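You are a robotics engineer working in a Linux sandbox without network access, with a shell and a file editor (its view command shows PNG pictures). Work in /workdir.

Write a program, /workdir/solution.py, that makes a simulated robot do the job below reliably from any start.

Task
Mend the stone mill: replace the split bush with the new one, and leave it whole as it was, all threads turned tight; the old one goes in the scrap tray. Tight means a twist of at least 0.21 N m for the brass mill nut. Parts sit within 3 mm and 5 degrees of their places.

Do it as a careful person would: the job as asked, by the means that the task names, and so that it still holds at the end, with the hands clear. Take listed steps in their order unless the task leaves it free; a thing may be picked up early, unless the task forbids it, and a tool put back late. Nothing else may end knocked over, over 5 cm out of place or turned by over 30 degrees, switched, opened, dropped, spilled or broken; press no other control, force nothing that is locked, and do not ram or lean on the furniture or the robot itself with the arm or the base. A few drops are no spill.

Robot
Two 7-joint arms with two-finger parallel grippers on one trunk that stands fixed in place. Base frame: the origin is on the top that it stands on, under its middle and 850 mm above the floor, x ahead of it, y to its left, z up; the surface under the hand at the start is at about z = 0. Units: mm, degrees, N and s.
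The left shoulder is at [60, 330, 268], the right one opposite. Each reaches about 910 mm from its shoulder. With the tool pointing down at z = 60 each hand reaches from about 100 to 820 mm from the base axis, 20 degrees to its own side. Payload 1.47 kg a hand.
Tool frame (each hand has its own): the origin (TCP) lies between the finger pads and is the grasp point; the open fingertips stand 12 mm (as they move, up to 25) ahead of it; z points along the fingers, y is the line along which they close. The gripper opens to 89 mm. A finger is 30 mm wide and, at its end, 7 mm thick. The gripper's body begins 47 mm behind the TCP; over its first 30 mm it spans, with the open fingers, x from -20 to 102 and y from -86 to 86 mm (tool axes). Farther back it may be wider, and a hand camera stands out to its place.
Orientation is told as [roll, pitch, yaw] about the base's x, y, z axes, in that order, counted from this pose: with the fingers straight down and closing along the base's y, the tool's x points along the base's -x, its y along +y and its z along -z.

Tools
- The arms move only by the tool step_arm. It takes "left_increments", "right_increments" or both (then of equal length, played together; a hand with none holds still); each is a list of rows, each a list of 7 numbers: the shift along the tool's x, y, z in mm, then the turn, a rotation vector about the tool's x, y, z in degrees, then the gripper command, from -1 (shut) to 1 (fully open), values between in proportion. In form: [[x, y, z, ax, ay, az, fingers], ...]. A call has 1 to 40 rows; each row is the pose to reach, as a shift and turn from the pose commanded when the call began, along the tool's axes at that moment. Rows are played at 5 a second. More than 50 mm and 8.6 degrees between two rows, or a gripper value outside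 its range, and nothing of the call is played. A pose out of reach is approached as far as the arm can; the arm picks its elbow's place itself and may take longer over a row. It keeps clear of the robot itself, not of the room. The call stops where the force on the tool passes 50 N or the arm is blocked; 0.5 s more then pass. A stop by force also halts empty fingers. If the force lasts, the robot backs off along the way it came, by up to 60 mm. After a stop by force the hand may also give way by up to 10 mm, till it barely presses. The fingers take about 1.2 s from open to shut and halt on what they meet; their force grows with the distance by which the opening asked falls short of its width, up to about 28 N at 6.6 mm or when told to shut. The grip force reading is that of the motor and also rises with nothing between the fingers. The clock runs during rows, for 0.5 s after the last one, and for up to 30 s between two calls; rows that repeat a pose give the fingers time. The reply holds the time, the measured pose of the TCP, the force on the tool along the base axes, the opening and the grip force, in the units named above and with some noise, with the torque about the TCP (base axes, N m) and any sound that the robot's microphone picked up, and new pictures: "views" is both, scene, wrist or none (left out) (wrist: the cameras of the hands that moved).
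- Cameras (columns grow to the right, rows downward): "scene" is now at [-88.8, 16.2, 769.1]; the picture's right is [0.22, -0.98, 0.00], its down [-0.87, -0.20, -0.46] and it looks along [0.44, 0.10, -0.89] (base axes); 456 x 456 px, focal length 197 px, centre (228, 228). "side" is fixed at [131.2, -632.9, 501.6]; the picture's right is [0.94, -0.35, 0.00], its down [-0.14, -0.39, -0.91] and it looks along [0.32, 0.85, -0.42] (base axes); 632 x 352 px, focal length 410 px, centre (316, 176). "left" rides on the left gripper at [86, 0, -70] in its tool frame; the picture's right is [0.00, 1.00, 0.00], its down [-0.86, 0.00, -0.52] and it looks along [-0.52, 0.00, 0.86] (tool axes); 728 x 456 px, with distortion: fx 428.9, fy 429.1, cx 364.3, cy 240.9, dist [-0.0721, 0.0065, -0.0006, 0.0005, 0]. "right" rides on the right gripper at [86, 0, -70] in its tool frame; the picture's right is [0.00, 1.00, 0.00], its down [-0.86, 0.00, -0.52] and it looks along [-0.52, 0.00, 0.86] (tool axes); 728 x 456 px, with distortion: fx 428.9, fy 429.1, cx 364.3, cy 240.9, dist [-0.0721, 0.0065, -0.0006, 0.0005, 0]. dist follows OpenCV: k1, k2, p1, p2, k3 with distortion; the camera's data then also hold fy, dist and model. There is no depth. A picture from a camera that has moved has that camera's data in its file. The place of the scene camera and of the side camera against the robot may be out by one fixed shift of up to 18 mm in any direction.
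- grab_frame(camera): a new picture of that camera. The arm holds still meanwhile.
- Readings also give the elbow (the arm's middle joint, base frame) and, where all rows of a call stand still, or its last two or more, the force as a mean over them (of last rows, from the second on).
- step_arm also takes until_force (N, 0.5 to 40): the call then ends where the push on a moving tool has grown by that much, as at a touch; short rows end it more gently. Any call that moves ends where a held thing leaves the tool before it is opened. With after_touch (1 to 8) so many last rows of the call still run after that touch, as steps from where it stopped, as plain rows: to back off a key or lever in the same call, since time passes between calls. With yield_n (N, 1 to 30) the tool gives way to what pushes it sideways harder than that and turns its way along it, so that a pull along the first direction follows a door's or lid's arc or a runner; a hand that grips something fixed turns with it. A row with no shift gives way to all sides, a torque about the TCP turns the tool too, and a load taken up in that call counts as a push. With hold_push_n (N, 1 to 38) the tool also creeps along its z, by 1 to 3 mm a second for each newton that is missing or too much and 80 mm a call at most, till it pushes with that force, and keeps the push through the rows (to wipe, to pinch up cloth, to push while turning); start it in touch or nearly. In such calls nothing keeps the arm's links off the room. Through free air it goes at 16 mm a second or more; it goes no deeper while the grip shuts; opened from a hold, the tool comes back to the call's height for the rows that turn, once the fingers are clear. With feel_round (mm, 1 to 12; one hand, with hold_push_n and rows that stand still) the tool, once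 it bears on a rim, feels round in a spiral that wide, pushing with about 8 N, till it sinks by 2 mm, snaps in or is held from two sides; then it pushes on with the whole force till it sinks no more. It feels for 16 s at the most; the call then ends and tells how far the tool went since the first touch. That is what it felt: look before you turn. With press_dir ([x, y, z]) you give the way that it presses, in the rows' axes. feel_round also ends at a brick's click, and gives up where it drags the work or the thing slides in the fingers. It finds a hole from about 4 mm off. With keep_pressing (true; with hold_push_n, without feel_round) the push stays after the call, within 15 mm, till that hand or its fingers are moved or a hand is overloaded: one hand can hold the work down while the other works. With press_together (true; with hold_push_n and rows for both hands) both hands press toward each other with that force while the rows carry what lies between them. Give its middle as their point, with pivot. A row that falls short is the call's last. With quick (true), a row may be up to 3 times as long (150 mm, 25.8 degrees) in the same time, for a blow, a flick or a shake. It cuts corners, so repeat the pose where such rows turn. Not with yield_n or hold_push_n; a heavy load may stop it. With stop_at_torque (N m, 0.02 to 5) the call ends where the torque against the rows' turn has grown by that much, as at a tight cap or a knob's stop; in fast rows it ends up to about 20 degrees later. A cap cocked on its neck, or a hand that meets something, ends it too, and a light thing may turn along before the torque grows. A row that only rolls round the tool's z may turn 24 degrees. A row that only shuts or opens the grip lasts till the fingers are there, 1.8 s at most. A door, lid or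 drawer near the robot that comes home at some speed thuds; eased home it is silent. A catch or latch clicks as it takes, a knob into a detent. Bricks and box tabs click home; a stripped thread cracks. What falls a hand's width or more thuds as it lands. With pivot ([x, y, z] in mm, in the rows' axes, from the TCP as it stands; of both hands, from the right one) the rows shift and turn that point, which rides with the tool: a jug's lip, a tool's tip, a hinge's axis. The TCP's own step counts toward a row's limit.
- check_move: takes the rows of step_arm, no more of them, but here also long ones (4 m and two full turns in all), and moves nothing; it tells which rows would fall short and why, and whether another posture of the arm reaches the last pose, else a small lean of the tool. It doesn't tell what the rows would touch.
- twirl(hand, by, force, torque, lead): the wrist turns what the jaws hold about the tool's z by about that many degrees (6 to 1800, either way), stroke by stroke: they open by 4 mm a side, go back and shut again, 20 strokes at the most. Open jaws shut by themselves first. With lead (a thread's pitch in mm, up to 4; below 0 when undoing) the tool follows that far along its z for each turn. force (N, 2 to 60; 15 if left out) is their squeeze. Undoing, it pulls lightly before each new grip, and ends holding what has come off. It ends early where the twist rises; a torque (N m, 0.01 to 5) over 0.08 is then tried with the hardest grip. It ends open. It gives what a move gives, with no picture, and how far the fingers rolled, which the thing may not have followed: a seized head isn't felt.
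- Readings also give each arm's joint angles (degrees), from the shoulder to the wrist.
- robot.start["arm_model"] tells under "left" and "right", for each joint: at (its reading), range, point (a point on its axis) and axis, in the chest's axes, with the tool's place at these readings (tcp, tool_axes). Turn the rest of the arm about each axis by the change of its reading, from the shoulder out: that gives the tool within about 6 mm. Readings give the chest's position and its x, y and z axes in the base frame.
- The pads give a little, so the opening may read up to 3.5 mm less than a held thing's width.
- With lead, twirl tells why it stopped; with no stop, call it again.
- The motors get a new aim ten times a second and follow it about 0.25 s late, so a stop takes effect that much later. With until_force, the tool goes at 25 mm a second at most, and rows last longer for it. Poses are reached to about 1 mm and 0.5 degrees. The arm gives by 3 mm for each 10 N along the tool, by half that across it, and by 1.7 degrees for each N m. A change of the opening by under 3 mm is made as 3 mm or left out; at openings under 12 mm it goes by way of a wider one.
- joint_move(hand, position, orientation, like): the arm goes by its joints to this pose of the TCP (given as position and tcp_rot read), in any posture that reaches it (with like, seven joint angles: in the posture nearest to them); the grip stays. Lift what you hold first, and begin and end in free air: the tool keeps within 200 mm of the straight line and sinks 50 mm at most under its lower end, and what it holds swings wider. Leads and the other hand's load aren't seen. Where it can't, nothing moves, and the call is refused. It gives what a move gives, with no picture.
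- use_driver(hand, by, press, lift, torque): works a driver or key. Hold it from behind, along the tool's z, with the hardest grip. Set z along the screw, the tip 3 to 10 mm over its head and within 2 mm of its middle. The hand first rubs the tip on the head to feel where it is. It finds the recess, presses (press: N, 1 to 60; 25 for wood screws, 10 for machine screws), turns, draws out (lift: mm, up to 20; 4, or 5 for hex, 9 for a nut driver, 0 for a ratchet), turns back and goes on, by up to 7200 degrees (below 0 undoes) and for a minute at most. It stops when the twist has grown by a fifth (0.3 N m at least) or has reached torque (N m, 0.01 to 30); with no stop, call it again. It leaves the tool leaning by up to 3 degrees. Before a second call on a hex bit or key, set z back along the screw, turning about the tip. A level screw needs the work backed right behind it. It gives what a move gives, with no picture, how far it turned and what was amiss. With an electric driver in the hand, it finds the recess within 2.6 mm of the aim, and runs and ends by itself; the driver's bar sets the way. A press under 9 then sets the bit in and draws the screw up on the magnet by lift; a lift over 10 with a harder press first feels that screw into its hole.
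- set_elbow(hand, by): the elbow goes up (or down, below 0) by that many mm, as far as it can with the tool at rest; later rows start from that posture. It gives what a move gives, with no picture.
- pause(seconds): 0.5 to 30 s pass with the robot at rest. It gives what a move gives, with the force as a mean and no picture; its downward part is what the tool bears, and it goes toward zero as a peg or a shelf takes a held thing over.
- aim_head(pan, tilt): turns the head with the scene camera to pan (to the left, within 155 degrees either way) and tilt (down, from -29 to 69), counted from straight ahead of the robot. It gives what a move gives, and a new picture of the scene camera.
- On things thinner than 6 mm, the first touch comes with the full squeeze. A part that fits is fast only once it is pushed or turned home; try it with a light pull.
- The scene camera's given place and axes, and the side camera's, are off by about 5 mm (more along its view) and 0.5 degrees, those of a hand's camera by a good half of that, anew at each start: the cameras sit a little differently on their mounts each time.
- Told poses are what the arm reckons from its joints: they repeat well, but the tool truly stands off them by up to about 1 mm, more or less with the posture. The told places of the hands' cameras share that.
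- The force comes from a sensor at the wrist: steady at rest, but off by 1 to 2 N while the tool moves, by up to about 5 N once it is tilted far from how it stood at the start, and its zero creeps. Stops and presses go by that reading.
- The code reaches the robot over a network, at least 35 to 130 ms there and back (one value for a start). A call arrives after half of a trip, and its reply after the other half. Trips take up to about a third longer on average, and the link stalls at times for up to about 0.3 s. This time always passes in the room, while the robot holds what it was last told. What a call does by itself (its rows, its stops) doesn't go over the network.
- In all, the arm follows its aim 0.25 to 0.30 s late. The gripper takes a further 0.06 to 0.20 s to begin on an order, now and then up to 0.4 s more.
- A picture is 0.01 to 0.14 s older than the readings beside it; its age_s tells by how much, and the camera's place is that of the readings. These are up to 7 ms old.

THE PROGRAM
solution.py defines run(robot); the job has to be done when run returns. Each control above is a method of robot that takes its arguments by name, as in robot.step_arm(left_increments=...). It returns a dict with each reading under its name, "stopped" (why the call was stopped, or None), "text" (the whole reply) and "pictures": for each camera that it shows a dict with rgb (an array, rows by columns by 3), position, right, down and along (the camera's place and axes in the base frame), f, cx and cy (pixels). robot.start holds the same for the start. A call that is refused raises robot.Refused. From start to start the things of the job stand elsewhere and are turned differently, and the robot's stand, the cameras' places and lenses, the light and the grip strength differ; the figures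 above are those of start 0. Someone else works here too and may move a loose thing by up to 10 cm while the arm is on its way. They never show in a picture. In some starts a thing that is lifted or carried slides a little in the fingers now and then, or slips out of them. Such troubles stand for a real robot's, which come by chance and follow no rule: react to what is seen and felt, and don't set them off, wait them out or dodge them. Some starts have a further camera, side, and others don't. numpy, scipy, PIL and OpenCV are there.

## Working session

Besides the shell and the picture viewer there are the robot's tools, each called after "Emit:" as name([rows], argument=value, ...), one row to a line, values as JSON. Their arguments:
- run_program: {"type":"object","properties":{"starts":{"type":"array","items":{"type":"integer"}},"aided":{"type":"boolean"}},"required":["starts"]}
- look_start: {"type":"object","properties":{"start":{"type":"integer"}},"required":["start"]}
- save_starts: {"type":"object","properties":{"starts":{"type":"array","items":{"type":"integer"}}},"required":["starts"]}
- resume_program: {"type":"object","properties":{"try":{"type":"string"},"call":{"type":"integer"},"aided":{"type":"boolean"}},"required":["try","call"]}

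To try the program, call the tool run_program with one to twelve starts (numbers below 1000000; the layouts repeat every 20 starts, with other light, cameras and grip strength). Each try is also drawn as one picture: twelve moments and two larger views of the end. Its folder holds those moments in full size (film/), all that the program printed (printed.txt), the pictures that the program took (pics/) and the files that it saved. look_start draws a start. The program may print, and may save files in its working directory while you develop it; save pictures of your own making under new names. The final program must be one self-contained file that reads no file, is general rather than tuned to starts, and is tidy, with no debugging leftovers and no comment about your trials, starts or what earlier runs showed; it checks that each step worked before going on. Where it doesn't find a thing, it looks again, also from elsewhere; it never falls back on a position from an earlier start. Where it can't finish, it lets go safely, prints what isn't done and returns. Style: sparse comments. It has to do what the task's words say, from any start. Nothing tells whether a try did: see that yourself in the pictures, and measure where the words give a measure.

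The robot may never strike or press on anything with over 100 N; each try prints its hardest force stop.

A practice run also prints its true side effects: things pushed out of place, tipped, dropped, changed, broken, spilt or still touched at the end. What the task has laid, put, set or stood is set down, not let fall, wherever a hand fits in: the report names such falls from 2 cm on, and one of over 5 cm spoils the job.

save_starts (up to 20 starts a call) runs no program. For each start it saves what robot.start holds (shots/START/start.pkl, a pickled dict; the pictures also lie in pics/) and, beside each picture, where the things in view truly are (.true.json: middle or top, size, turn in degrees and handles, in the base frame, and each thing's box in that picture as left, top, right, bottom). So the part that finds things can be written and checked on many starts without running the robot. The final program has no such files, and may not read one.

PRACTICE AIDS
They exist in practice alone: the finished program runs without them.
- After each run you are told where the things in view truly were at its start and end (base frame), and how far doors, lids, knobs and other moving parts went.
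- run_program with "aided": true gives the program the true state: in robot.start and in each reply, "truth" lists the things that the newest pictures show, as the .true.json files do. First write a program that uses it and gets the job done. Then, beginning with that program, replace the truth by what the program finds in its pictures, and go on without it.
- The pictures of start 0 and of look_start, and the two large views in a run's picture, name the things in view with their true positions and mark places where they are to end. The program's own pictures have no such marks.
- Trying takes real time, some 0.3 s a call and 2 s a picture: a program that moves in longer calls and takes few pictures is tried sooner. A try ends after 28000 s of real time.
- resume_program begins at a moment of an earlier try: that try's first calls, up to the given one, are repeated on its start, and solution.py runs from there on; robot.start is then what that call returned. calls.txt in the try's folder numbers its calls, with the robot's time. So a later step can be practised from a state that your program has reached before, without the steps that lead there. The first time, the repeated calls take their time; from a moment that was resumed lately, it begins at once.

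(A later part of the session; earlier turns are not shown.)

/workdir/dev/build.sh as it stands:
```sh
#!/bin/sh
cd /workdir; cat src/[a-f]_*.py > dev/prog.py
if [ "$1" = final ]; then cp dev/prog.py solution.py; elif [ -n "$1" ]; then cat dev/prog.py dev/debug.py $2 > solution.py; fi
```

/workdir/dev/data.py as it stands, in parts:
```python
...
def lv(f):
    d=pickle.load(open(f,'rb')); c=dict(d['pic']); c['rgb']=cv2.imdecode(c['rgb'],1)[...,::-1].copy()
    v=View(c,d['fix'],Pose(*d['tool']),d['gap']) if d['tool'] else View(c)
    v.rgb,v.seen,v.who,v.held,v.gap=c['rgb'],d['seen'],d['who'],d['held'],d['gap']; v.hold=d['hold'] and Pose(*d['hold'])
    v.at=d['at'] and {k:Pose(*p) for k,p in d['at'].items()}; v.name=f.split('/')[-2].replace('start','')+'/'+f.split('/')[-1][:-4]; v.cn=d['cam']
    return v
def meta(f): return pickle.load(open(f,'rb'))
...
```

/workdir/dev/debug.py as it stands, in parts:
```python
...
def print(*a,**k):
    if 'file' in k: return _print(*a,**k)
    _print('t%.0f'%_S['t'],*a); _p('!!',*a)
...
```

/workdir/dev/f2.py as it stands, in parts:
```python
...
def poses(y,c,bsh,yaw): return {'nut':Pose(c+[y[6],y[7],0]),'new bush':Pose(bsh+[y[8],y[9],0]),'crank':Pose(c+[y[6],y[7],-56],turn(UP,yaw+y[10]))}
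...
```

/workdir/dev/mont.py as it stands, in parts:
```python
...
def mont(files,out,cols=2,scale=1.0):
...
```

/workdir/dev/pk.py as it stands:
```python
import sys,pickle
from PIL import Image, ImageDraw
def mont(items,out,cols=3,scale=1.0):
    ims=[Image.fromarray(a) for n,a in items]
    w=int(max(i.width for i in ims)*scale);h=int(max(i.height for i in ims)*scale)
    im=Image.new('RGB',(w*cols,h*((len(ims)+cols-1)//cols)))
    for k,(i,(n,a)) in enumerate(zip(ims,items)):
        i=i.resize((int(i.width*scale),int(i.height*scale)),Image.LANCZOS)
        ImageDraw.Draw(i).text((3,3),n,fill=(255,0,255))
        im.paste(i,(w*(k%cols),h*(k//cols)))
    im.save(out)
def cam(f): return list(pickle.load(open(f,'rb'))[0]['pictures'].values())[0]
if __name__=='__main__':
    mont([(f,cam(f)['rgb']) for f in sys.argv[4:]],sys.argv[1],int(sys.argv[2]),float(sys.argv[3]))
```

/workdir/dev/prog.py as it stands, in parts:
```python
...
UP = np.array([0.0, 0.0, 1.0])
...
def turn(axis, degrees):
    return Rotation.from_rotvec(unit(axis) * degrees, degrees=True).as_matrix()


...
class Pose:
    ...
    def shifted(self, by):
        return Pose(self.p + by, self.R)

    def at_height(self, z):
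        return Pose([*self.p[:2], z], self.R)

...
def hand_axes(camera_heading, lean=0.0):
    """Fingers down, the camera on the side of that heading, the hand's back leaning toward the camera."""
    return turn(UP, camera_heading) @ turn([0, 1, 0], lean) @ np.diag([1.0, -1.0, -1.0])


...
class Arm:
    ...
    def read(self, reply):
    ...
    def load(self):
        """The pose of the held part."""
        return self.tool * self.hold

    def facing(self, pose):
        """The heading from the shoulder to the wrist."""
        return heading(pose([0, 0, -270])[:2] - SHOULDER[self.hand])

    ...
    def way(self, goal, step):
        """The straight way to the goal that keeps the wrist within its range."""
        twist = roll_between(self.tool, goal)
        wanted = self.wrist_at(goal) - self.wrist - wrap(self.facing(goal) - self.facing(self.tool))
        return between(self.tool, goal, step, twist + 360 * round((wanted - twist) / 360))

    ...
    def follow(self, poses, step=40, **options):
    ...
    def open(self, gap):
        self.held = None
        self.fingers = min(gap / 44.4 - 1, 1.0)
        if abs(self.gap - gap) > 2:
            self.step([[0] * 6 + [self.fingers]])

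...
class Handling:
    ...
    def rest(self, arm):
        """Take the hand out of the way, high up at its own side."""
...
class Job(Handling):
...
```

```bash
cd /workdir; sed -n 478,530p runs/007_start10/log.txt | grep -v "check Checked\|TRUE \(bed\|tray\|old\|stone\)" | cut -c1-200; sed -n 248,256p runs/007_start12/log.txt | cut -c1-200; ls runs/007_start12 | head -50 | tr '\n' ' '
```

```text
   #297 t497 r fit_nut/tighten/roll  [261.2 7.5 144.4] [-0.1 -0.3 -89.1] F [-3.9 0.0 0.4] Tz 0.01 gap 28.8 q7 -37 
        TRUE nut [261 7 130] yaw -161.0 tilt 0 foot 120.0
   #298 t498 r fit_nut/tighten/roll  [261.3 7.5 144.4] [-0.1 -0.1 -91.5] F [-4.2 -0.1 0.4] Tz -0.05 gap 28.8 q7 -34 
        TRUE nut [261 7 130] yaw -164.0 tilt 0 foot 120.0
   #299 t499 r fit_nut/tighten/roll  [261.4 7.5 144.4] [-0.1 -0.1 -94.0] F [-4.5 0.0 0.4] Tz 0.01 gap 28.8 q7 -32 
        TRUE nut [261 7 130] yaw -166.0 tilt 0 foot 120.0
   #300 t500 r fit_nut/tighten/roll  [261.4 7.5 144.4] [-0.2 -0.1 -96.5] F [-4.7 0.0 0.4] Tz 0.01 gap 28.8 q7 -30 
        TRUE nut [261 7 130] yaw -168.0 tilt 0 foot 120.0
   #301 t501 r fit_nut/tighten/roll  [261.4 7.5 144.4] [-0.2 -0.1 -98.9] F [-4.5 0.2 0.3] Tz 0.02 gap 28.8 q7 -27 
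        TRUE nut [261 7 130] yaw -171.0 tilt 0 foot 120.0
   #302 t502 r fit_nut/tighten/roll  [261.5 7.5 144.3] [-0.2 -0.1 -101.4] F [-4.7 0.0 0.2] Tz 0.01 gap 28.8 q7 -25 
        TRUE nut [261 7 130] yaw -173.0 tilt 0 foot 120.0
   #303 t502 r fit_nut/tighten/roll  [261.5 7.5 144.3] [-0.2 -0.1 -103.8] F [-4.7 0.1 0.5] Tz 0.01 gap 28.8 q7 -22 
        TRUE nut [261 7 130] yaw -176.0 tilt 0 foot 120.0
   #304 t503 r fit_nut/tighten/roll  [261.5 7.5 144.3] [-0.2 -0.1 -106.5] F [-4.3 0.1 0.1] Tz 0.01 gap 28.8 q7 -20 
        TRUE nut [262 7 130] yaw -178.0 tilt 0 foot 120.0
   #305 t504 r fit_nut/tighten/roll  [261.6 7.5 144.3] [-0.2 -0.1 -109.0] F [-4.2 -0.1 0.1] Tz 0.01 gap 28.8 q7 -17 
        TRUE nut [262 7 130] yaw 179.0 tilt 0 foot 120.0
   #306 t505 r fit_nut/tighten/roll  [261.6 7.5 144.3] [-0.2 -0.1 -111.5] F [-4.2 -0.2 0.6] Tz 0.01 gap 28.8 q7 -15 
        TRUE nut [262 7 130] yaw 177.0 tilt 0 foot 120.0
   #307 t506 r fit_nut/tighten/roll  [261.6 7.5 144.3] [-0.1 -0.1 -114.2] F [-1.5 0.6 -0.5] Tz 0.0 gap 28.8 q7 -12 
        TRUE nut [262 7 130] yaw 174.0 tilt 0 foot 120.0
   #308 t507 r fit_nut/tighten/roll  [261.6 7.4 144.3] [-0.1 -0.1 -116.4] F [-0.9 0.6 -0.5] Tz 0.0 gap 28.8 q7 -10 
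        TRUE nut [262 7 130] yaw 172.0 tilt 0 foot 120.0
!! Trying again: the nut does not get tight
   #309 t508 r _attempt/recover/open  [261.6 7.4 144.2] [-0.1 -0.1 -116.4] F [-0.8 0.6 -0.5] Tz -0.02 gap 44.8 q7 -10 
   #310 t510 r _attempt/recover/follow  [262.0 7.7 204.3] [-0.1 0.0 -116.4] F [-0.9 0.7 -0.6] Tz -0.02 gap 44.8 q7 -12 
   #311 t512 r fit_nut/run_nut_down/regrip_nut/roll  [261.6 7.7 204.2] [0.0 -0.2 6.1] F [-0.9 0.6 -0.5] Tz -0.02 gap 44.8 q7 -131 
   #312 t514 r run_nut_down/regrip_nut/settle/follow  [262.1 6.9 148.2] [0.0 -0.1 6.1] F [-0.8 0.7 -0.5] Tz -0.02 gap 44.8 q7 -130 
   #313 t515 r fit_nut/run_nut_down/regrip_nut/shut  [262.1 7.3 148.4] [0.0 -0.1 6.1] F [-1.1 2.5 -0.4] Tz -0.02 gap 28.8 q7 -130 
   #314 t520 r fit_nut/run_nut_down/roll stop_=0.08 [261.6 7.9 147.6] [0.1 -0.1 96.0] F [-3.3 2.4 -0.7] Tz 0.0 gap 28.8 q7 135 
        TRUE nut [262 7 129] yaw -99.0 tilt 0 foot 119.0
   #315 t521 r fit_nut/run_nut_down/regrip_nut/open  [262.5 6.8 147.4] [0.0 -0.1 96.3] F [-0.8 0.5 -0.5] Tz -0.03 gap 44.0 q7 135 
   #316 t525 r fit_nut/run_nut_down/regrip_nut/roll  [262.6 6.8 147.6] [-0.1 -0.1 5.9] F [-0.9 0.5 -0.6] Tz -0.02 gap 44.0 q7 -130 
   #317 t526 r run_nut_down/regrip_nut/settle/follow  [262.6 6.8 147.6] [-0.1 -0.1 5.9] F [-0.9 0.8 -0.6] Tz -0.03 gap 44.0 q7 -130 
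   #318 t527 r run_nut_down/regrip_nut/settle/follow  [261.5 7.8 146.4] [-0.1 -0.1 5.9] F [-0.7 0.3 -0.4] Tz -0.02 gap 44.0 q7 -129 
   #319 t528 r run_nut_down/regrip_nut/settle/follow  [261.5 7.8 147.5] [-0.1 -0.1 5.9] F [-0.8 0.6 -0.5] Tz -0.02 gap 44.0 q7 -129 
   #320 t529 r fit_nut/run_nut_down/regrip_nut/shut  [262.4 7.4 147.6] [-0.1 0.4 6.0] F [-1.0 0.5 -0.6] Tz 0.0 gap 28.8 q7 -130 
   #321 t533 r fit_nut/run_nut_down/roll stop_=0.08 [261.6 8.1 146.3] [0.2 -0.2 95.9] F [-3.3 2.8 -0.5] Tz 0.0 gap 28.8 q7 136 
        TRUE nut [262 7 128] yaw -9.0 tilt 0 foot 118.0
   #322 t534 r fit_nut/run_nut_down/regrip_nut/open  [261.6 7.2 146.4] [0.2 -0.2 95.8] F [-0.8 0.7 -0.4] Tz -0.02 gap 44.0 q7 135 
        TRUE new [263 7 88] yaw -74.0 tilt 0 foot 60.0
        TRUE nut [262 7 128] yaw -10.0 tilt 0 foot 118.0
   #323 t537 r fit_nut/run_nut_down/regrip_nut/roll  [262.5 7.1 146.6] [0.0 0.0 6.6] F [-0.6 0.5 -0.5] Tz -0.03 gap 44.0 q7 -130 
   #324 t539 r fit_nut/run_nut_down/regrip_nut/shut  [262.7 7.3 146.6] [0.0 0.0 6.4] F [-0.9 1.4 -0.4] Tz -0.03 gap 28.8 q7 -130 
   #325 t544 r fit_nut/run_nut_down/roll stop_=0.08 [261.5 8.0 145.2] [0.0 -0.1 96.1] F [-3.7 2.3 -0.3] Tz 0.0 gap 28.8 q7 136 
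        TRUE nut [262 7 127] yaw 80.0 tilt 0 foot 117.0
   #326 t545 r fit_nut/run_nut_down/regrip_nut/open  [261.7 7.3 145.4] [0.0 -0.1 96.1] F [-0.8 0.5 -0.4] Tz -0.02 gap 44.0 q7 136 
   #327 t548 r fit_nut/run_nut_down/regrip_nut/roll  [261.8 7.2 145.2] [0.1 0.0 7.0] F [-0.7 0.7 -0.5] Tz -0.03 gap 44.0 q7 -131 
   #328 t550 r fit_nut/run_nut_down/regrip_nut/shut  [261.7 7.4 145.3] [0.1 0.1 7.0] F [-0.8 0.3 -0.3] Tz -0.03 gap 28.8 q7 -131 
   #329 t560 r fit_nut/run_nut_down/roll stop_=0.08 [261.6 7.3 144.9] [-0.1 0.2 -128.1] F [-1.0 0.5 -0.4] Tz -0.01 gap 28.8 q7 3 
        TRUE nut [262 7 127] yaw -55.0 tilt 0 foot 117.0
        TRUE old [263 -152 169] yaw -90.0 tilt 0 foot 141.0
   #162 check right hand would fall short: row 4 (row 4: the arm would meet the robot's body; short by 34.0 mm and 0.0 degre
   #163 check right hand would fall short: row 5 (row 5: the arm would meet the robot's body; short by 34.0 mm and 0.0 degre
   #164 check right hand would fall short: row 3 (row 3: the arm would meet the robot's body; short by 46.0 mm and 0.0 degre
   #165 check right hand would fall short: row 6 (row 6: the arm would meet the robot's body; short by 34.0 mm and 0.0 degre
   #166 check right hand would fall short: row 3 (row 3: the arm would meet the robot's body; short by 45.0 mm and 0.0 degre
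   #167 check right hand would fall short: row 5, 6, 7 (row 5: the arm would meet the robot's body; short by 1.0 mm and 5.0 
   #168 check right hand would fall short: row 4 (row 4: the arm would meet the robot's body; short by 55.0 mm and 0.0 degre
!! Trying again: the tray is out of reach
calls.txt film film.png log.txt pics printed.txt solution.py state000.pkl state005.pkl state026.pkl state042.pkl state128.pkl state146.pkl v001.pkl v002.pkl v003.pkl v004.pkl v005.pkl v006.pkl v007.pkl v008.pkl v009.pkl v010.pkl v011.pkl v012.pkl v013.pkl v014.pkl v015.pkl v016.pkl v017.pkl v018.pkl v019.pkl v020.pkl v021.pkl v022.pkl v023.pkl v024.pkl v025.pkl v026.pkl 
```

```bash
cd /workdir; python3 - <<'E'
import json,glob
for s in range(20):
    T={}
    for f in glob.glob(f'shots/{s}/pics/*.true.json'):
        d=json.load(open(f)); d=d['things'] if isinstance(d,dict) else d
        for x in d: T[x['name']]=x
    g=lambda n:[round(v) for v in T[n]['centre'][:2]] if n in T else None
    print(s,'nut',g('brass mill nut'),'new',g('new bush'),'tray',g('scrap tray'),T['scrap tray']['yaw'] if 'scrap tray' in T else '')
E
sed -n 160,170p runs/007_start12/calls.txt | cut -c1-300; grep "grip/shut" runs/00[67]_start*/log.txt | grep " l " | cut -c1-140; cat dev/kin.py | head -40
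```

```text
0 nut [335, 113] new [255, 383] tray [334, -130] -90.0
1 nut [251, 87] new [187, 361] tray [237, -156] -93.0
2 nut [265, 32] new [185, 302] tray [265, -211] -90.0
3 nut [307, 86] new [268, 365] tray [271, -154] -99.0
4 nut [246, -13] new [160, 255] tray [252, -256] -89.0
5 nut [276, 13] new [201, 284] tray [272, -230] -91.0
6 nut [287, 99] new [222, 373] tray [273, -144] -93.0
7 nut [285, -13] new [214, 260] tray [277, -255] -92.0
8 nut [262, -37] new [172, 230] tray [270, -280] -88.0
9 nut [318, 98] new [241, 369] tray [315, -145] -91.0
10 nut [260, 7] new [172, 274] tray [267, -236] -88.0
11 nut [253, -12] new [166, 255] tray [261, -255] -88.0
12 nut [262, -151] new [192, 122] tray [253, -394] -92.0
13 nut [350, -1] new [274, 270] tray [346, -244] -91.0
14 nut [287, 107] new [203, 376] tray [291, -136] -89.0
15 nut [280, 33] new [198, 303] tray [282, -209] -90.0
16 nut [270, -67] new [221, 211] tray [242, -308] -97.0
17 nut [268, -43] new [202, 231] tray [255, -286] -93.0
18 nut [255, 18] new [170, 286] tray [260, -225] -89.0
19 nut [241, 44] new [167, 316] tray [235, -199] -91.0
160 270.6 s step_arm
161 274.6 s step_arm
162 274.7 s check_move
163 274.7 s check_move
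164 274.8 s check_move
165 274.9 s check_move
166 274.9 s check_move
167 275.0 s check_move
168 275.0 s check_move
169 275.1 s check_move
170 275.2 s check_move
runs/006_start0/log.txt:   #196 t311 l slide_on/pick/grip/shut  [256.6 383.5 55.8] [0.1 -0.2 -170.0] F [0.1 -0.1 0.3] Tz 0.01 gap 21.6 q7 -2
runs/006_start1/log.txt:   #203 t324 l slide_on/pick/grip/shut  [190.4 361.6 56.0] [0.3 -10.0 -172.1] F [-0.4 0.0 0.0] Tz -0.01 gap 21.6 q7 
runs/006_start19/log.txt:   #205 t316 l slide_on/pick/grip/shut  [169.4 313.6 55.3] [-0.3 -20.1 168.0] F [-0.1 -0.2 -0.5] Tz -0.01 gap 21.5 
runs/006_start2/log.txt:   #203 t321 l slide_on/pick/grip/shut  [186.4 301.8 55.5] [-0.3 -10.1 164.1] F [0.1 -0.9 0.1] Tz -0.01 gap 20.4 q7 
runs/007_start10/log.txt:   #207 t342 l slide_on/pick/grip/shut  [205.6 226.1 55.8] [0.1 0.0 137.5] F [0.2 0.3 0.3] Tz 0.03 gap 22.0 q7 32 
runs/007_start11/log.txt:   #182 t301 l slide_on/pick/grip/shut  [168.2 253.5 56.3] [0.2 -10.0 152.1] F [-0.5 0.3 0.7] Tz 0.01 gap 21.2 q7 4
runs/007_start3/log.txt:   #170 t284 l slide_on/pick/grip/shut  [268.8 365.0 56.4] [0.1 0.0 -165.6] F [-0.2 0.3 -0.2] Tz 0.0 gap 20.3 q7 -14
runs/007_start4/log.txt:   #185 t309 l slide_on/pick/grip/shut  [159.7 157.2 55.7] [-0.3 0.2 120.9] F [-0.2 0.0 0.2] Tz 0.0 gap 21.2 q7 42 
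runs/007_start5/log.txt:   #179 t288 l slide_on/pick/grip/shut  [203.6 283.8 55.7] [0.2 -10.1 165.3] F [0.8 0.4 0.0] Tz 0.02 gap 21.6 q7 40 
runs/007_start6/log.txt:   #179 t300 l slide_on/pick/grip/shut  [222.3 371.8 56.5] [-0.1 0.3 -169.3] F [0.1 -0.1 0.8] Tz 0.0 gap 21.5 q7 44 
runs/007_start7/log.txt:   #177 t286 l slide_on/pick/grip/shut  [216.4 259.6 55.9] [0.0 -9.9 156.9] F [-0.5 0.7 -0.4] Tz 0.0 gap 20.4 q7 17 
runs/007_start8/log.txt:   #182 t289 l slide_on/pick/grip/shut  [172.8 228.2 56.0] [0.0 -10.1 136.4] F [-0.4 0.1 -0.2] Tz -0.02 gap 22.1 q7 
runs/007_start9/log.txt:   #169 t288 l slide_on/pick/grip/shut  [238.7 369.8 55.2] [0.1 -0.1 -163.8] F [0.3 0.1 0.2] Tz 0.0 gap 20.9 q7 39 
import pickle, numpy as np
from scipy.spatial.transform import Rotation as Rot
from scipy.optimize import least_squares
from base import rot
M=pickle.load(open('/workdir/shots/0/start.pkl','rb'))['arm_model']
def fk(h,q):
    m=M[h]; R=np.eye(3); t=np.zeros(3); pts=[]
    for a,p,ax,qq in zip(m['at'],m['point'],m['axis'],q):
        p=np.array(p); r=Rot.from_rotvec(np.array(ax)*np.radians(qq-a)).as_matrix()
        pts.append(R@p+t+[0,0,268])
        t=R@(p-r@p)+t; R=R@r
    return R@np.array(m['tcp'])+t+[0,0,268], R@np.array(m['tool_axes']).T, pts
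def ik(h,p,R,q0,q3=0):
    def f(q):
        a,b,_=fk(h,q); return np.r_[a-p,Rot.from_matrix(b.T@R).as_rotvec(degrees=True)*3,(q[2]-q3)*.1]
    r=least_squares(f,q0); return np.round(r.x),round(r.cost,2)
if __name__=='__main__':
    for h,p,y in [('left',[200,700,430],70),('left',[60,730,430],90),('left',[340,610,430],45),('left',[200,700,430],120),('right',[330,0,330],-120),('right',[330,0,380],-90),('right',[253,-394,100],-120),('right',[242,-308,70],-120),('right',[255,383,70],-180)]:
        print(h,p,y,ik(h,np.array(p),rot(y),[0,0,0,100,0,70,0]))
```

```bash
cd /workdir; grep -n "#15[0-9] \|#16[01] " runs/007_start12/log.txt | cut -c1-160; cat > dev/probe1.py <<'E'

def run(robot):
    job=Job(robot); job.rest(job.left); job.rest(job.right)
    arm=job.right
    def chk(poses):
        path = arm.way(poses[0], 150)[::-6][::-1] + poses[1:]
        rows = [[float(x) for x in row] for row in arm.rows(path)]
        return robot.check_move(right_increments=rows)['text']
    P=Pose([262,-151,430]); arm.follow(arm.way(Pose(P.p,hand_axes(arm.facing(P))),45),48)
    P=Pose([262,-151,190]); arm.follow(arm.way(Pose(P.p,hand_axes(arm.facing(P))),45),48)
    print(robot.pause(seconds=0.5)['text'])
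    for xy in ((253,-394),(242,-308),(200,-330),(160,-330),(200,-420)):
      for lean in (0,10,20):
        out=[]
        for w in (-90,-45,0,45,90):
            P=Pose([*xy,60]); R=hand_axes(arm.facing(Pose([*xy,330]))-w,0); R=turn(np.cross(UP,[xy[0]-60,xy[1]+330,0]),-lean)@R
            T=Pose(P.p,R); t=chk([(T*Pose(-UP*55)).shifted(60*UP),T*Pose(-UP*55),T])
            out.append('ok' if 'every row' in t else 'no')
            if xy==(253,-394) and lean==0: print(w,t)
        print(xy,'tip-out lean',lean,out)
E
dev/build.sh; cat dev/prog.py dev/probe1.py > solution.py
```

```text
231:   #150 check every row is in reach
232:   #151 t258 r scrap_old_bush/pick/approach/open  [302.8 -408.8 239.3] [0.2 0.1 162.0] F [0.3 -0.1 0.0] Tz 0.0 gap 41.4 q7 39 
233:   #152 t261 r pick/approach/travel/follow  [264.3 -151.5 163.5] [-0.2 -0.2 -137.1] F [0.4 -0.3 0.3] Tz 0.0 gap 41.4 q7 23 
234:   #153 PIC v025 right scrap_old_bush/pick/approach/look
237:   #154 t265 r scrap_old_bush/pick/grip/follow until=5 [264.8 -152.4 108.3] [0.1 0.1 -137.1] F [0.3 0.1 0.1] Tz 0.0 gap 41.4 q7 24 
238:   #155 t266 r pick/grip/settle/follow  [264.7 -151.5 108.2] [0.1 0.1 -137.1] F [0.2 0.1 0.1] Tz 0.0 gap 41.4 q7 24 
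239:   #156 t267 r pick/grip/settle/follow  [263.5 -151.4 108.2] [0.1 0.1 -137.1] F [0.0 0.0 0.1] Tz 0.0 gap 41.4 q7 24 
240:   #157 t268 r pick/grip/settle/follow  [263.5 -151.4 108.2] [0.1 0.1 -137.1] F [0.1 -0.1 -0.1] Tz 0.0 gap 41.4 q7 24 
241:   #158 t269 r scrap_old_bush/pick/grip/shut  [264.0 -151.3 108.2] [-0.2 -0.2 -136.7] F [0.1 -0.5 0.2] Tz 0.0 gap 22.0 q7 24 
243:   #159 PIC v026 right scrap_old_bush/pick/note_hold/look
245:   #160 t271 r scrap_old_bush/pick/lift/follow  [264.2 -151.5 110.4] [-0.2 -0.2 -136.7] F [-0.2 -0.5 0.0] Tz 0.0 gap 22.0 q7 24 
247:   #161 t275 r scrap_old_bush/pick/lift/follow until=12 [263.7 -151.9 188.8] [-0.2 -0.2 -136.8] F [-0.1 -0.2 0.0] Tz 0.0 gap 22.0 q7 23 
```

Emit:
run_program(starts=[12], aided=true)

```text
start 12: the program ran to its end; ended at 21 s after 82 calls; force stops 0; side effects: none; picture: runs/008_start12/film.png
truly, at the start (base frame, mm): stone mill bed middle [261.0, -168.0, 68.0], turned -92.0 degrees; new bush middle [192.0, 122.0, 36.0], turned -92.0 degrees; top millstone middle [263.0, -132.0, 93.0], turned -92.0 degrees; brass mill nut middle [262.0, -151.0, 126.0], turned -92.0 degrees; split bush middle [262.0, -151.0, 88.0], turned -92.0 degrees; mill scrap top [253.0, -394.0, 12.0], turned -92.0 degrees; market dial scale pan middle [553.0, 170.0, 203.0], slid to 0.0 (shut 0.0, open 16.0); stone mill leaflet middle [567.0, -147.0, 133.0], turned -90.0 degrees; market dial scale middle [550.0, 170.0, 85.0], turned -88.0 degrees; mill board middle [262.0, -151.0, 4.0], turned -92.0 degrees; impulse bag sealer press arm middle [550.0, -514.0, 132.0], turned to -24.0 degrees (shut -24.0, open 0.0); scrap tray middle [253.0, -394.0, 21.0], turned -92.0 degrees; wafer rolls bag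 middle [320.0, -589.0, 13.0]
truly, at the end (base frame, mm): stone mill bed middle [261.0, -168.0, 68.0], turned -92.0 degrees; new bush middle [192.0, 122.0, 36.0], turned -92.0 degrees; top millstone middle [263.0, -132.0, 93.0], turned -92.0 degrees; brass mill nut middle [262.0, -151.0, 126.0], turned -92.0 degrees; split bush middle [262.0, -151.0, 88.0], turned -92.0 degrees; mill scrap top [253.0, -394.0, 12.0], turned -92.0 degrees; mill board middle [262.0, -151.0, 4.0], turned -92.0 degrees; can seamer chuck middle [470.0, 670.0, 190.0], turned to -0.0 degrees (shut 0.0, open 360.0); scrap tray middle [253.0, -394.0, 21.0], turned -92.0 degrees; stone mill leaflet middle [567.0, -147.0, 133.0], turned -90.0 degrees; cookie can lid middle [270.0, 550.0, 102.0], turned 90.0 degrees; can seamer middle [505.0, 670.0, 150.0], turned -90.0 degrees; can seamer lifting lever middle [478.0, 570.0, 124.0], turned to 0.0 degrees (shut 0.0, open 50.0); cashew cookie middle [270.0, 550.0, 43.0], turned 90.0 degrees; full cookie can middle [270.0, 550.0, 50.0], turned 90.0 degrees; can seamer turntable middle [470.0, 670.0, 58.0], turned to -0.0 degrees (shut 0.0, open 360.0)
truly, parts that move: market dial scale pan slides from 0 (shut) to 16 (open) mm: 0 at the start, 0 to 0 on the way, 0 at the end; impulse bag sealer press arm turns from -24 (shut) to 0 (open) degrees: -24 at the start, -24 to -24 on the way, -24 at the end; can seamer chuck turns from 0 (shut) to 360 (open) degrees: -0 at the start, -0 to -0 on the way, -0 at the end; can seamer lifting lever turns from 0 (shut) to 50 (open) degrees: 0 at the start, 0 to 0 on the way, 0 at the end; can seamer turntable turns from 0 (shut) to 360 (open) degrees: -0 at the start, -0 to -0 on the way, -0 at the end
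time: 17.2
left_position: [330.2, 599.7, 429.4]
left_tcp_rot: [0.1, 0.0, 150.1]
left_contact_force: [0.1, 0.0, 0.3]
left_mean force: [0.05, -0.13, 0.17]
left_torque: [0.0, 0.02, 0.0]
left_finger_gap: 88.9
left_grip_force: 0.1
left_joint angles: [-42.6, -15.3, -1.9, 99.4, -0.5, 95.9, -74.4]
left_elbow: [38.8, 312.9, 565.0]
right_position: [262.6, -151.8, 190.4]
right_tcp_rot: [0.1, 0.1, -138.5]
right_contact_force: [0.0, -0.2, -0.1]
right_mean force: [0.04, 0.02, -0.1]
right_torque: [0.02, 0.0, 0.0]
right_finger_gap: 88.9
right_grip_force: 0.0
right_joint angles: [-22.7, -67.1, 51.1, 153.0, 46.0, 85.0, -43.4]
right_elbow: [-160.9, -193.0, 412.2]
chest position: [-0.2, -0.0, 268.1]
chest axes: [[1.0, 0.0, 0.0], [0.0, 1.0, 0.0], [0.0, 0.0, 1.0]]
head pan, tilt: [-16.5, 62.5]
-90 every row is in reach
-45 every row is in reach
0 every row is in reach
45 every row is in reach
90 every row is in reach
(253, -394) tip-out lean 0 ['ok', 'ok', 'ok', 'ok', 'ok']
(253, -394) tip-out lean 10 ['no', 'no', 'no', 'no', 'no']
(253, -394) tip-out lean 20 ['no', 'no', 'no', 'no', 'no']
(242, -308) tip-out lean 0 ['ok', 'ok', 'ok', 'ok', 'ok']
(242, -308) tip-out lean 10 ['no', 'no', 'no', 'no', 'no']
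(242, -308) tip-out lean 20 ['no', 'no', 'no', 'no', 'no']
(200, -330) tip-out lean 0 ['no', 'no', 'no', 'no', 'no']
(200, -330) tip-out lean 10 ['no', 'no', 'no', 'no', 'no']
(200, -330) tip-out lean 20 ['no', 'no', 'no', 'no', 'no']
(160, -330) tip-out lean 0 ['no', 'no', 'no', 'no', 'no']
(160, -330) tip-out lean 10 ['no', 'no', 'no', 'no', 'no']
(160, -330) tip-out lean 20 ['no', 'no', 'no', 'no', 'no']
(200, -420) tip-out lean 0 ['ok', 'ok', 'ok', 'ok', 'ok']
(200, -420) tip-out lean 10 ['no', 'no', 'no', 'no', 'no']
(200, -420) tip-out lean 20 ['no', 'no', 'no', 'no', 'no']
```

```bash
cd /workdir; cat > dev/probe2.py <<'E'

def run(robot):
    job=Job(robot); arm=job.right; arm.fingers=-1
    def chk(poses):
        path = arm.way(poses[0], 150)[::-6][::-1] + poses[1:]
        rows = [[float(x) for x in row] for row in arm.rows(path)]
        return robot.check_move(right_increments=rows)['text']
    def st(d): arm.read(d); print(d['right_position'],d['right_tcp_rot'],d['right_joint angles'],d['right_elbow'],d['stopped'])
    def test(full=False):
      for xy in ((253,-394),(242,-308),(220,-330),(200,-420)):
        out=[]
        for w in (-90,0,90):
            P=Pose([*xy,60]); R=hand_axes(arm.facing(Pose([*xy,330]))-w,0)
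            T=Pose(P.p,R); t=chk([(T*Pose(-UP*55)).shifted(60*UP),T*Pose(-UP*55),T])
            out.append('ok' if 'every row' in t else 'no')
            if full and w==0 and 'every' not in t: print(t)
        print(xy,out)
    st(robot.pause(seconds=0.5)); print([(a,r) for a,r in zip(robot.start.get('arm_model',{}).get('right',{}).get('at',[]),robot.start.get('arm_model',{}).get('right',{}).get('range',[]))])
    test(True)
    d=robot.set_elbow(hand='right',by=200); st(d); print(d['text'].split('\n')[-1]); test()
    d=robot.set_elbow(hand='right',by=-60); st(d); test()
    arm.follow([arm.tool.at_height(300)]); st(robot.pause(seconds=0.5)); test()
    d=robot.set_elbow(hand='right',by=200); st(d); test()
E
cat dev/prog.py dev/probe2.py > solution.py; python3 -c "
import pickle; M=pickle.load(open('shots/0/start.pkl','rb'))['arm_model']
for h in M: print(h,M[h])"
```

```text
left {'at': [-90.55, -13.95, 22.99, 99.27, 5.38, 93.58, 112.09], 'range': [[-175.0, 175.0], [-116.0, 118.0], [-175.0, 175.0], [-3.0, 181.0], [-175.0, 175.0], [-95.0, 178.0], [-175.0, 175.0]], 'point': [[60.0, 330.0, 0.0], [60.0, 330.0, 0.0], [60.7, 259.4, 284.4], [80.7, 306.5, 296.0], [214.7, 615.8, 394.5], [214.7, 615.8, 394.5], [243.3, 686.2, 297.6]], 'axis': [[0.0, 0.0, -1.0], [-1.0, -0.0096, 0.0], [-0.0023, 0.241, -0.9705], [-0.9242, 0.3702, 0.0941], [-0.3766, -0.9242, -0.0627], [-0.9261, 0.3773, 0.0005], [0.0004, -0.0004, 1.0]], 'slides': [False, False, False, False, False, False, False], 'tcp': [243.3, 686.3, 147.8], 'tool_axes': [[-1.0, 0.0014, 0.0004], [0.0014, 1.0, 0.0004], [-0.0004, 0.0004, -1.0]]}
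right {'at': [27.01, 4.36, 9.86, 91.07, -0.74, 84.63, -143.08], 'range': [[-175.0, 175.0], [-116.0, 118.0], [-175.0, 175.0], [-3.0, 181.0], [-175.0, 175.0], [-95.0, 178.0], [-175.0, 175.0]], 'point': [[60.0, -330.0, 0.0], [60.0, -330.0, 0.0], [79.8, -319.9, 292.2], [121.7, -288.4, 288.3], [400.8, -80.1, 333.4], [400.8, -80.1, 333.4], [461.5, -34.4, 236.4]], 'axis': [[0.0, 0.0, 1.0], [-0.4542, 0.8909, 0.0], [0.0677, 0.0345, 0.9971], [-0.5996, 0.8002, 0.013], [0.796, 0.598, -0.0935], [-0.6006, 0.7996, 0.0001], [-0.0001, 0.0001, -1.0]], 'slides': [False, False, False, False, False, False, False], 'tcp': [461.5, -34.4, 86.6], 'tool_axes': [[-1.0, 0.0002, 0.0001], [0.0002, 1.0, 0.0001], [-0.0001, 0.0001, -1.0]]}
```

Emit:
resume_program(try="runs/007_start12", call=161, aided=true)

```text
start 12: the program ran to its end; ended at 285 s after 66 calls; force stops 0; side effects: mill bush old is still touched; picture: runs/009_start12/film.png
truly, at the start (base frame, mm): stone mill bed middle [261.0, -168.0, 68.0], turned -92.0 degrees; new bush middle [192.0, 122.0, 36.0], turned -92.0 degrees; top millstone middle [263.0, -132.0, 93.0], turned -92.0 degrees; brass mill nut middle [262.0, -151.0, 126.0], turned -92.0 degrees; split bush middle [262.0, -151.0, 88.0], turned -92.0 degrees; mill scrap top [253.0, -394.0, 12.0], turned -92.0 degrees; market dial scale pan middle [553.0, 170.0, 203.0], slid to 0.0 (shut 0.0, open 16.0); stone mill leaflet middle [567.0, -147.0, 133.0], turned -90.0 degrees; market dial scale middle [550.0, 170.0, 85.0], turned -88.0 degrees; mill board middle [262.0, -151.0, 4.0], turned -92.0 degrees; impulse bag sealer press arm middle [550.0, -514.0, 132.0], turned to -24.0 degrees (shut -24.0, open 0.0); scrap tray middle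 [253.0, -394.0, 21.0], turned -92.0 degrees; wafer rolls bag middle [320.0, -589.0, 13.0]
truly, at the end (base frame, mm): stone mill bed middle [262.0, -168.0, 68.0], turned -92.0 degrees; new bush middle [192.0, 122.0, 36.0], turned -92.0 degrees; top millstone middle [319.0, 45.0, 41.0], turned -92.0 degrees; brass mill nut middle [227.0, -10.0, 18.0], turned 158.0 degrees; split bush middle [263.0, -152.0, 280.0], turned -90.0 degrees; mill scrap top [254.0, -394.0, 12.0], turned -92.0 degrees; can seamer start button middle [416.0, 710.0, 240.0], slid to -0.0 (shut 0.0, open 2.0); can seamer chuck middle [470.0, 670.0, 190.0], turned to -0.0 degrees (shut 0.0, open 360.0); mill board middle [262.0, -151.0, 4.0], turned -92.0 degrees; cookie can lid middle [270.0, 550.0, 102.0], turned 90.0 degrees; can seamer middle [505.0, 670.0, 150.0], turned -90.0 degrees; can seamer lifting lever middle [478.0, 570.0, 124.0], turned to 0.0 degrees (shut 0.0, open 50.0); stone mill leaflet middle [567.0, -147.0, 133.0], turned -90.0 degrees; scrap tray middle [254.0, -394.0, 21.0], turned -92.0 degrees; cashew cookie middle [270.0, 550.0, 43.0], turned 90.0 degrees; full cookie can middle [270.0, 550.0, 50.0], turned 90.0 degrees
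truly, parts that move: market dial scale pan slides from 0 (shut) to 16 (open) mm: 0 at the start, 0 to 0 on the way, 0 at the end; impulse bag sealer press arm turns from -24 (shut) to 0 (open) degrees: -24 at the start, -24 to -24 on the way, -24 at the end; can seamer chuck turns from 0 (shut) to 360 (open) degrees: -0 at the start, -0 to -0 on the way, -0 at the end; can seamer lifting lever turns from 0 (shut) to 50 (open) degrees: 0 at the start, 0 to 0 on the way, 0 at the end; can seamer turntable turns from 0 (shut) to 360 (open) degrees: -0 at the start, -0 to -0 on the way, -0 at the end; impulse bag sealer film dial turns from 0 (shut) to 90 (open) degrees: 0 at the start, 0 to 0 on the way, 0 at the end; can seamer start button slides from 0 (shut) to 2 (open) mm: -0 at the start, -0 to -0 on the way, -0 at the end
[263.7, -151.8, 188.7] [-0.2, -0.2, -136.8] [-98.1, 48.2, 143.6, 155.6, -28.1, 69.1, 23.3] [63.8, -523.1, 494.8] None
[(-47.0, [-175.0, 175.0]), (-39.36, [-116.0, 118.0]), (11.86, [-175.0, 175.0]), (117.89, [-3.0, 181.0]), (7.59, [-175.0, 175.0]), (100.79, [-95.0, 178.0]), (143.72, [-175.0, 175.0])]
right hand would fall short: row 4 (row 4: the arm would meet the robot's body; short by 34.0 mm and 0.0 degrees; another posture of the arm reaches the last pose)
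(253, -394) ['no', 'no', 'no']
right hand would fall short: row 3 (row 3: the arm would meet the robot's body; short by 37.0 mm and 0.0 degrees; another posture of the arm reaches the last pose)
(242, -308) ['no', 'no', 'no']
right hand would fall short: row 2, 3 (row 2: the arm would meet the robot's body; short by 10.0 mm and 0.0 degrees; another posture of the arm reaches the last pose)
(220, -330) ['no', 'no', 'no']
right hand would fall short: row 3, 4 (row 3: the arm would meet the robot's body; short by 30.0 mm and 0.0 degrees; another posture of the arm reaches the last pose)
(200, -420) ['no', 'no', 'no']
[263.7, -151.8, 188.6] [-0.2, -0.2, -136.8] [-119.9, 40.7, 162.4, 156.8, -12.6, 63.3, 9.1] [-3.1, -470.9, 523.0] None
head pan, tilt: [-0.1, 61.9]
(253, -394) ['no', 'no', 'no']
(242, -308) ['no', 'no', 'no']
(220, -330) ['no', 'no', 'no']
(200, -420) ['no', 'no', 'no']
[263.8, -151.6, 188.5] [-0.1, -0.2, -136.7] [-87.8, 54.6, 135.8, 154.6, -35.9, 74.3, 30.8] [105.0, -544.9, 469.1] None
(253, -394) ['no', 'no', 'no']
(242, -308) ['no', 'no', 'no']
(220, -330) ['no', 'no', 'no']
(200, -420) ['no', 'no', 'no']
[263.0, -151.9, 300.5] [-0.2, -0.2, -136.8] [-84.4, 55.0, 145.4, 138.3, -27.5, 91.3, 30.2] [110.9, -541.0, 470.8] None
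(253, -394) ['no', 'no', 'no']
(242, -308) ['no', 'no', 'no']
(220, -330) ['no', 'no', 'no']
(200, -420) ['no', 'no', 'no']
[263.6, -151.9, 300.0] [-0.1, -0.2, -136.8] [-123.2, 42.5, 168.8, 140.1, -7.4, 82.1, 6.3] [-19.0, -470.0, 519.0] None
(253, -394) ['no', 'no', 'no']
(242, -308) ['no', 'no', 'no']
(220, -330) ['no', 'no', 'no']
(200, -420) ['no', 'no', 'no']
```

```bash
cd /workdir; for s in 4 10; do grep -n "TRUE new\|== STEP\|spot_in new\|triangulate new" runs/007_start$s/log.txt | awk '!(/TRUE/ && c++>7)' | head -24| cut -c1-110; done; grep -n -B12 "TRUE new \[207" runs/007_start10/log.txt | head -16 | cut -c1-150
```

```text
2:        TRUE new [160 255 36] yaw -89.0 tilt 0 foot 8.0
6:== STEP find_things right 0
12:== STEP set_up_camera left 5
35:  > triangulate new bush None
40:  > triangulate new bush None
44:  > triangulate new bush [159.0 254.9 7.7] h136 t0.5
46:== STEP set_up_camera right 26
72:== STEP take_off_nut right 42
125:        TRUE new [159 255 36] yaw -89.0 tilt 0 foot 8.0
142:        TRUE new [159 256 36] yaw -89.0 tilt 0 foot 8.0
157:        TRUE new [159 255 36] yaw -89.0 tilt 0 foot 8.0
160:        TRUE new [159 256 36] yaw -89.0 tilt 0 foot 8.0
192:== STEP take_off_stone right 121
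228:== STEP scrap_old_bush right 140
269:== STEP fit_new_bush left 164
283:        TRUE new [160 159 36] yaw -90.0 tilt 0 foot 8.0
285:  > spot_in new bush [159.9 157.6 8.0] h136 t0.0
290:  > spot_in new bush [159.7 157.7 8.0] h136 t0.0
296:        TRUE new [159 158 36] yaw -89.0 tilt 0 foot 8.0
300:        TRUE new [159 158 38] yaw -89.0 tilt 0 foot 10.0
324:== STEP fit_stone right 199
368:== STEP fit_nut right 224
2:        TRUE new [172 274 36] yaw -88.0 tilt 0 foot 8.0
7:== STEP find_things right 0
13:== STEP set_up_camera left 5
35:  > triangulate new bush None
40:  > triangulate new bush None
44:  > triangulate new bush [171.1 275.8 7.1] h3 t0.2
46:== STEP set_up_camera right 26
72:== STEP take_off_nut right 42
183:== STEP take_off_stone right 121
256:== STEP scrap_old_bush right 163
301:== STEP fit_new_bush left 188
315:        TRUE new [207 225 36] yaw -89.0 tilt 0 foot 8.0
317:  > spot_in new bush [205.5 226.1 8.0] h3 t0.0
322:  > spot_in new bush [205.8 226.3 8.0] h3 t0.0
326:        TRUE new [207 226 36] yaw -89.0 tilt 0 foot 8.0
330:        TRUE new [206 225 39] yaw -89.0 tilt 0 foot 11.0
332:        TRUE new [207 225 50] yaw -89.0 tilt 0 foot 22.0
335:        TRUE new [263 7 168] yaw -75.0 tilt 0 foot 140.0
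341:        TRUE new [261 7 168] yaw -75.0 tilt 0 foot 140.0
343:        TRUE new [262 7 169] yaw -75.0 tilt 0 foot 141.0
355:== STEP fit_stone right 221
396:== STEP fit_nut right 244
303-   #190 t324 r fit_new_bush/take_over/rest/follow  [329.4 -600.4 430.9] [0.4 0.3 -150.2] F [-0.7 0.4 0.3] Tz 0.0 gap 41.5 q7 -64 
304-   #191 t327 l fit_new_bush/take_over/follow  [253.7 157.0 427.1] [-0.3 -0.1 138.4] F [0.3 0.4 0.0] Tz 0.02 gap 84.8 q7 -33 
305-   #192 check left hand would fall short: row 2, 3 (row 2: the arm would meet the robot's body; short by 34.0 mm and 0.0 deg
306-   #193 check left hand would fall short: row 3, 4 (row 3: joint 2, 4 at its end (1 is at the shoulder); short by 6.0 mm and
307-   #194 check left hand would fall short: row 2, 3 (row 2: joint 2, 4 at its end (1 is at the shoulder); short by 6.0 mm and
308-   #195 check left hand would fall short: row 3, 4, 5 (row 3: the arm would meet the robot's body; short by 51.0 mm and 18.0
309-   #196 check left hand would fall short: row 2, 3, 4 (row 2: the arm would meet the robot's body; short by 52.0 mm and 13.0
310-   #197 check left hand would fall short: row 5, 6 (row 5: joint 4, 7 at its end (1 is at the shoulder); short by 13.0 mm an
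311-   #198 check left hand would fall short: row 3, 4, 5 (row 3: the arm would meet the robot's body; short by 48.0 mm and 20.0
312-   #199 check every row is in reach
313-   #200 t330 l slide_on/pick/approach/open  [253.6 156.9 427.0] [-0.3 0.0 138.4] F [0.4 0.1 0.1] Tz 0.02 gap 42.0 q7 -33 
314-   #201 t334 l pick/approach/travel/follow  [179.8 269.9 110.3] [0.6 -10.1 152.6] F [0.1 0.1 0.0] Tz 0.02 gap 42.0 q7 -23 
315:        TRUE new [207 225 36] yaw -89.0 tilt 0 foot 8.0
316-   #202 PIC v034 left fit_new_bush/slide_on/pick/approach/look
317-  > spot_in new bush [205.5 226.1 8.0] h3 t0.0
318-  > see new bush [205.5 226.1 8.0] h3 t0.0
```

```bash
cd /workdir; sed -n 462,478p runs/007_start10/log.txt | grep -v "TRUE \(bed\|tray\|old\|stone\)" | cut -c1-330; grep -h "tighten/roll" runs/007_start3/log.txt | cut -c1-140 | head -20; grep -h "heard\|thud" runs/00*/log.txt | sed 's/.*q7//' | cut -c1-200 | sort | uniq -c | head
```

```text
   #286 t485 r fit_nut/run_nut_down/regrip_nut/roll  [262.1 7.6 148.5] [-0.2 -0.1 1.1] F [-0.7 0.4 -0.4] Tz -0.02 gap 44.0 q7 -126 
   #287 t486 r fit_nut/run_nut_down/regrip_nut/shut  [262.2 7.1 148.5] [-0.3 -0.1 1.0] F [-0.7 0.5 -0.1] Tz -0.03 gap 28.8 q7 -126 
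   #288 t488 r fit_nut/run_nut_down/roll stop_=0.08 [261.4 6.2 148.3] [-0.2 -0.2 -76.9] F [-0.7 0.4 -0.3] Tz -0.05 gap 28.8 q7 -49 stopped in row 5 (right hand): the torque grew by the amount asked; the commanded pose is now the measured one
        TRUE nut [261 7 130] yaw -149.0 tilt 0 foot 120.0
   #289 t489 r fit_nut/tighten/regrip_nut/open  [261.5 6.2 148.3] [-0.2 -0.2 -76.6] F [-0.7 0.5 -0.5] Tz -0.02 gap 44.0 q7 -49 
   #290 t490 r tighten/regrip_nut/settle/follow  [261.7 6.5 144.6] [-0.3 -0.2 -76.6] F [-0.8 0.5 -0.7] Tz -0.01 gap 44.0 q7 -49 
   #291 t491 r tighten/regrip_nut/settle/follow  [261.8 7.6 144.5] [-0.2 -0.2 -76.6] F [-0.9 0.5 -0.6] Tz -0.02 gap 44.0 q7 -49 
   #292 t493 r fit_nut/tighten/regrip_nut/shut  [261.2 7.5 144.4] [-0.4 -0.2 -76.6] F [-3.2 -0.2 0.0] Tz -0.01 gap 28.8 q7 -49 
   #293 t494 r fit_nut/tighten/roll  [261.1 7.5 144.4] [-0.1 -0.2 -79.0] F [-3.3 0.2 0.5] Tz 0.01 gap 28.8 q7 -47 
        TRUE nut [261 7 130] yaw -151.0 tilt 0 foot 120.0
   #294 t495 r fit_nut/tighten/roll  [261.2 7.5 144.4] [-0.1 -0.3 -81.5] F [-3.8 -0.2 0.4] Tz 0.01 gap 28.8 q7 -44 
        TRUE nut [261 7 130] yaw -154.0 tilt 0 foot 120.0
   #295 t495 r fit_nut/tighten/roll  [261.2 7.5 144.4] [-0.3 -0.2 -84.2] F [-3.9 -0.4 0.3] Tz 0.01 gap 28.8 q7 -42 
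        TRUE nut [261 7 130] yaw -156.0 tilt 0 foot 120.0
   #296 t496 r fit_nut/tighten/roll  [261.3 7.5 144.4] [-0.2 -0.3 -86.7] F [-3.3 0.0 -0.5] Tz 0.0 gap 28.8 q7 -39 
        TRUE nut [261 7 130] yaw -159.0 tilt 0 foot 120.0
   #297 t497 r fit_nut/tighten/roll  [261.2 7.5 144.4] [-0.1 -0.3 -89.1] F [-3.9 0.0 0.4] Tz 0.01 gap 28.8 q7 -37 
   #277 t489 r fit_nut/tighten/roll  [308.1 84.2 144.2] [0.1 0.0 -35.9] F [-0.1 0.0 0.9] Tz 0.1 gap 30.0 q7 -100 
   #278 t490 r fit_nut/tighten/roll  [308.1 84.2 144.2] [0.1 0.0 -38.3] F [0.5 1.4 0.4] Tz 0.18 gap 30.0 q7 -97 
   #279 t491 r fit_nut/tighten/roll  [308.1 84.2 144.2] [0.1 0.0 -40.4] F [0.1 -0.7 0.1] Tz 0.25 gap 30.0 q7 -96 
   #280 t491 r fit_nut/tighten/roll  [308.1 84.3 144.2] [0.1 0.0 -41.3] F [0.3 -0.3 0.1] Tz 0.27 gap 30.0 q7 -95 
   #281 t492 r fit_nut/tighten/roll  [307.9 84.4 144.2] [0.1 -0.1 -42.5] F [0.0 0.4 -0.3] Tz 0.24 gap 30.0 q7 -94 
   #282 t493 r fit_nut/tighten/roll  [307.9 84.5 144.2] [0.1 -0.1 -43.5] F [-0.2 0.0 0.2] Tz 0.23 gap 30.0 q7 -93 
   #283 t494 r fit_nut/tighten/roll  [307.9 84.5 144.2] [0.1 -0.1 -44.7] F [0.1 0.4 0.2] Tz 0.21 gap 30.0 q7 -92 
   #284 t494 r fit_nut/tighten/roll  [308.1 84.3 144.2] [0.1 -0.1 -46.4] F [0.0 -0.1 -0.6] Tz 0.2 gap 29.6 q7 -90 
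   #285 t495 r fit_nut/tighten/roll  [308.1 84.3 144.2] [0.1 -0.1 -48.2] F [0.2 -0.2 0.1] Tz 0.19 gap 29.6 q7 -89 
   #286 t496 r fit_nut/tighten/roll  [308.0 84.5 144.2] [0.0 -0.1 -50.6] F [-0.1 0.1 0.2] Tz 0.16 gap 29.6 q7 -87 
   #287 t497 r fit_nut/tighten/roll  [307.9 84.6 144.2] [0.0 -0.1 -52.8] F [-0.1 0.2 -0.1] Tz 0.15 gap 29.6 q7 -85 
   #288 t498 r fit_nut/tighten/roll  [308.0 84.6 144.2] [0.0 -0.1 -55.2] F [0.2 0.3 0.0] Tz 0.15 gap 29.6 q7 -82 
   #289 t498 r fit_nut/tighten/roll  [308.1 84.5 144.2] [0.0 -0.1 -58.0] F [0.2 -0.1 0.1] Tz 0.17 gap 29.6 q7 -80 
   #290 t499 r fit_nut/tighten/roll  [308.0 84.6 144.2] [0.0 -0.1 -60.1] F [0.4 0.6 0.4] Tz 0.14 gap 29.6 q7 -78 
   #291 t500 r fit_nut/tighten/roll  [307.9 84.7 144.2] [0.0 -0.1 -62.3] F [0.4 0.4 -0.1] Tz 0.3 gap 29.6 q7 -76 
```

```bash
cd /workdir; for d in runs/006_start* runs/007_start{3,4,5,6,7,8,10,11}; do echo -n "$d: "; grep "TRUE nut" $d/log.txt | sed -n '1p;$p' | awk '{printf "%s/%s ",$7,$11}'; grep -A1 "tighten/roll" $d/log.txt | tail -36 | awk '/tighten/{for(i=1;i<=NF;i++) if($i=="Tz") printf "%s ",$(i+1)} /TRUE nut/{printf "(%d) ",$7}'; echo; done | cut -c1-260
```

```text
runs/006_start0: -90.0/116.0 10.0/116.0 
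runs/006_start1: -93.0/116.0 -148.0/116.0 
runs/006_start19: -91.0/116.0 -7.0/116.0 
runs/006_start2: -90.0/116.0 31.0/116.0 
runs/007_start3: -99.0/116.0 3.0/116.0 0.1 (9) 0.18 (7) 0.25 (5) 0.27 0.24 (4) 0.23 0.21 0.2 0.19 0.16 0.15 0.15 0.17 0.14 0.3 (3) 
runs/007_start4: -89.0/116.0 -4.0/116.0 0.23 (-1) 0.22 (-2) 0.3 (-4) 
runs/007_start5: -91.0/116.0 0.0/116.0 0.15 0.16 (3) 0.16 0.14 0.07 0.09 0.14 0.15 0.21 (2) 0.26 (1) 0.32 (0) 
runs/007_start6: -93.0/116.0 23.0/116.0 0.2 (28) 0.19 (27) 0.24 0.26 (24) 0.27 0.25 0.27 0.29 0.36 (23) 
runs/007_start7: -92.0/116.0 -9.0/116.0 0.14 (-4) 0.19 (-6) 0.2 (-7) 0.23 (-8) 0.26 (-9) 0.3 
runs/007_start8: -88.0/116.0 -17.0/116.0 0.14 (-10) 0.19 (-13) 0.2 (-14) 0.27 (-16) 0.34 (-17) 
runs/007_start10: -88.0/116.0 2.0/116.0 0.01 (-161) -0.05 (-164) 0.01 (-166) 0.01 (-168) 0.02 (-171) 0.01 (-173) 0.01 (-176) 0.01 (-178) 0.01 (179) 0.01 (177) 0.0 (174) 0.0 (172) 0.11 (10) 0.1 (8) 0.15 (6) 0.24 (3) 0.26 0.35 (2) 
runs/007_start11: -88.0/116.0 -9.0/116.0 0.21 (-5) 0.21 (-7) 0.24 (-8) 0.28 
```

```bash
cd /workdir
cat > dev/h2.py <<'E'
from data import *
fs=[f for f in sorted(glob.glob('runs/00[67]*/v*.pkl')) if meta(f)['held']]
by={}
for f in fs: by.setdefault(meta(f)['held'],[]).append(f)
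items=[]
for k,l in by.items():
    for f in l[1::len(l)//6][:6]:
        v=lv(f); g=(255*(v.rgb/255.)**.6).astype(np.uint8)
        y=(200,456) if k!='stone' else (200,456)
        items.append((v.name,g[y[0]:y[1],264:464]))
mont(items,'v1.png',12,0.8)
print({k:len(v) for k,v in by.items()})
E
python3 dev/h2.py
```

```text
{'nut': 52, 'stone': 53, 'old bush': 40, 'new bush': 27}
```

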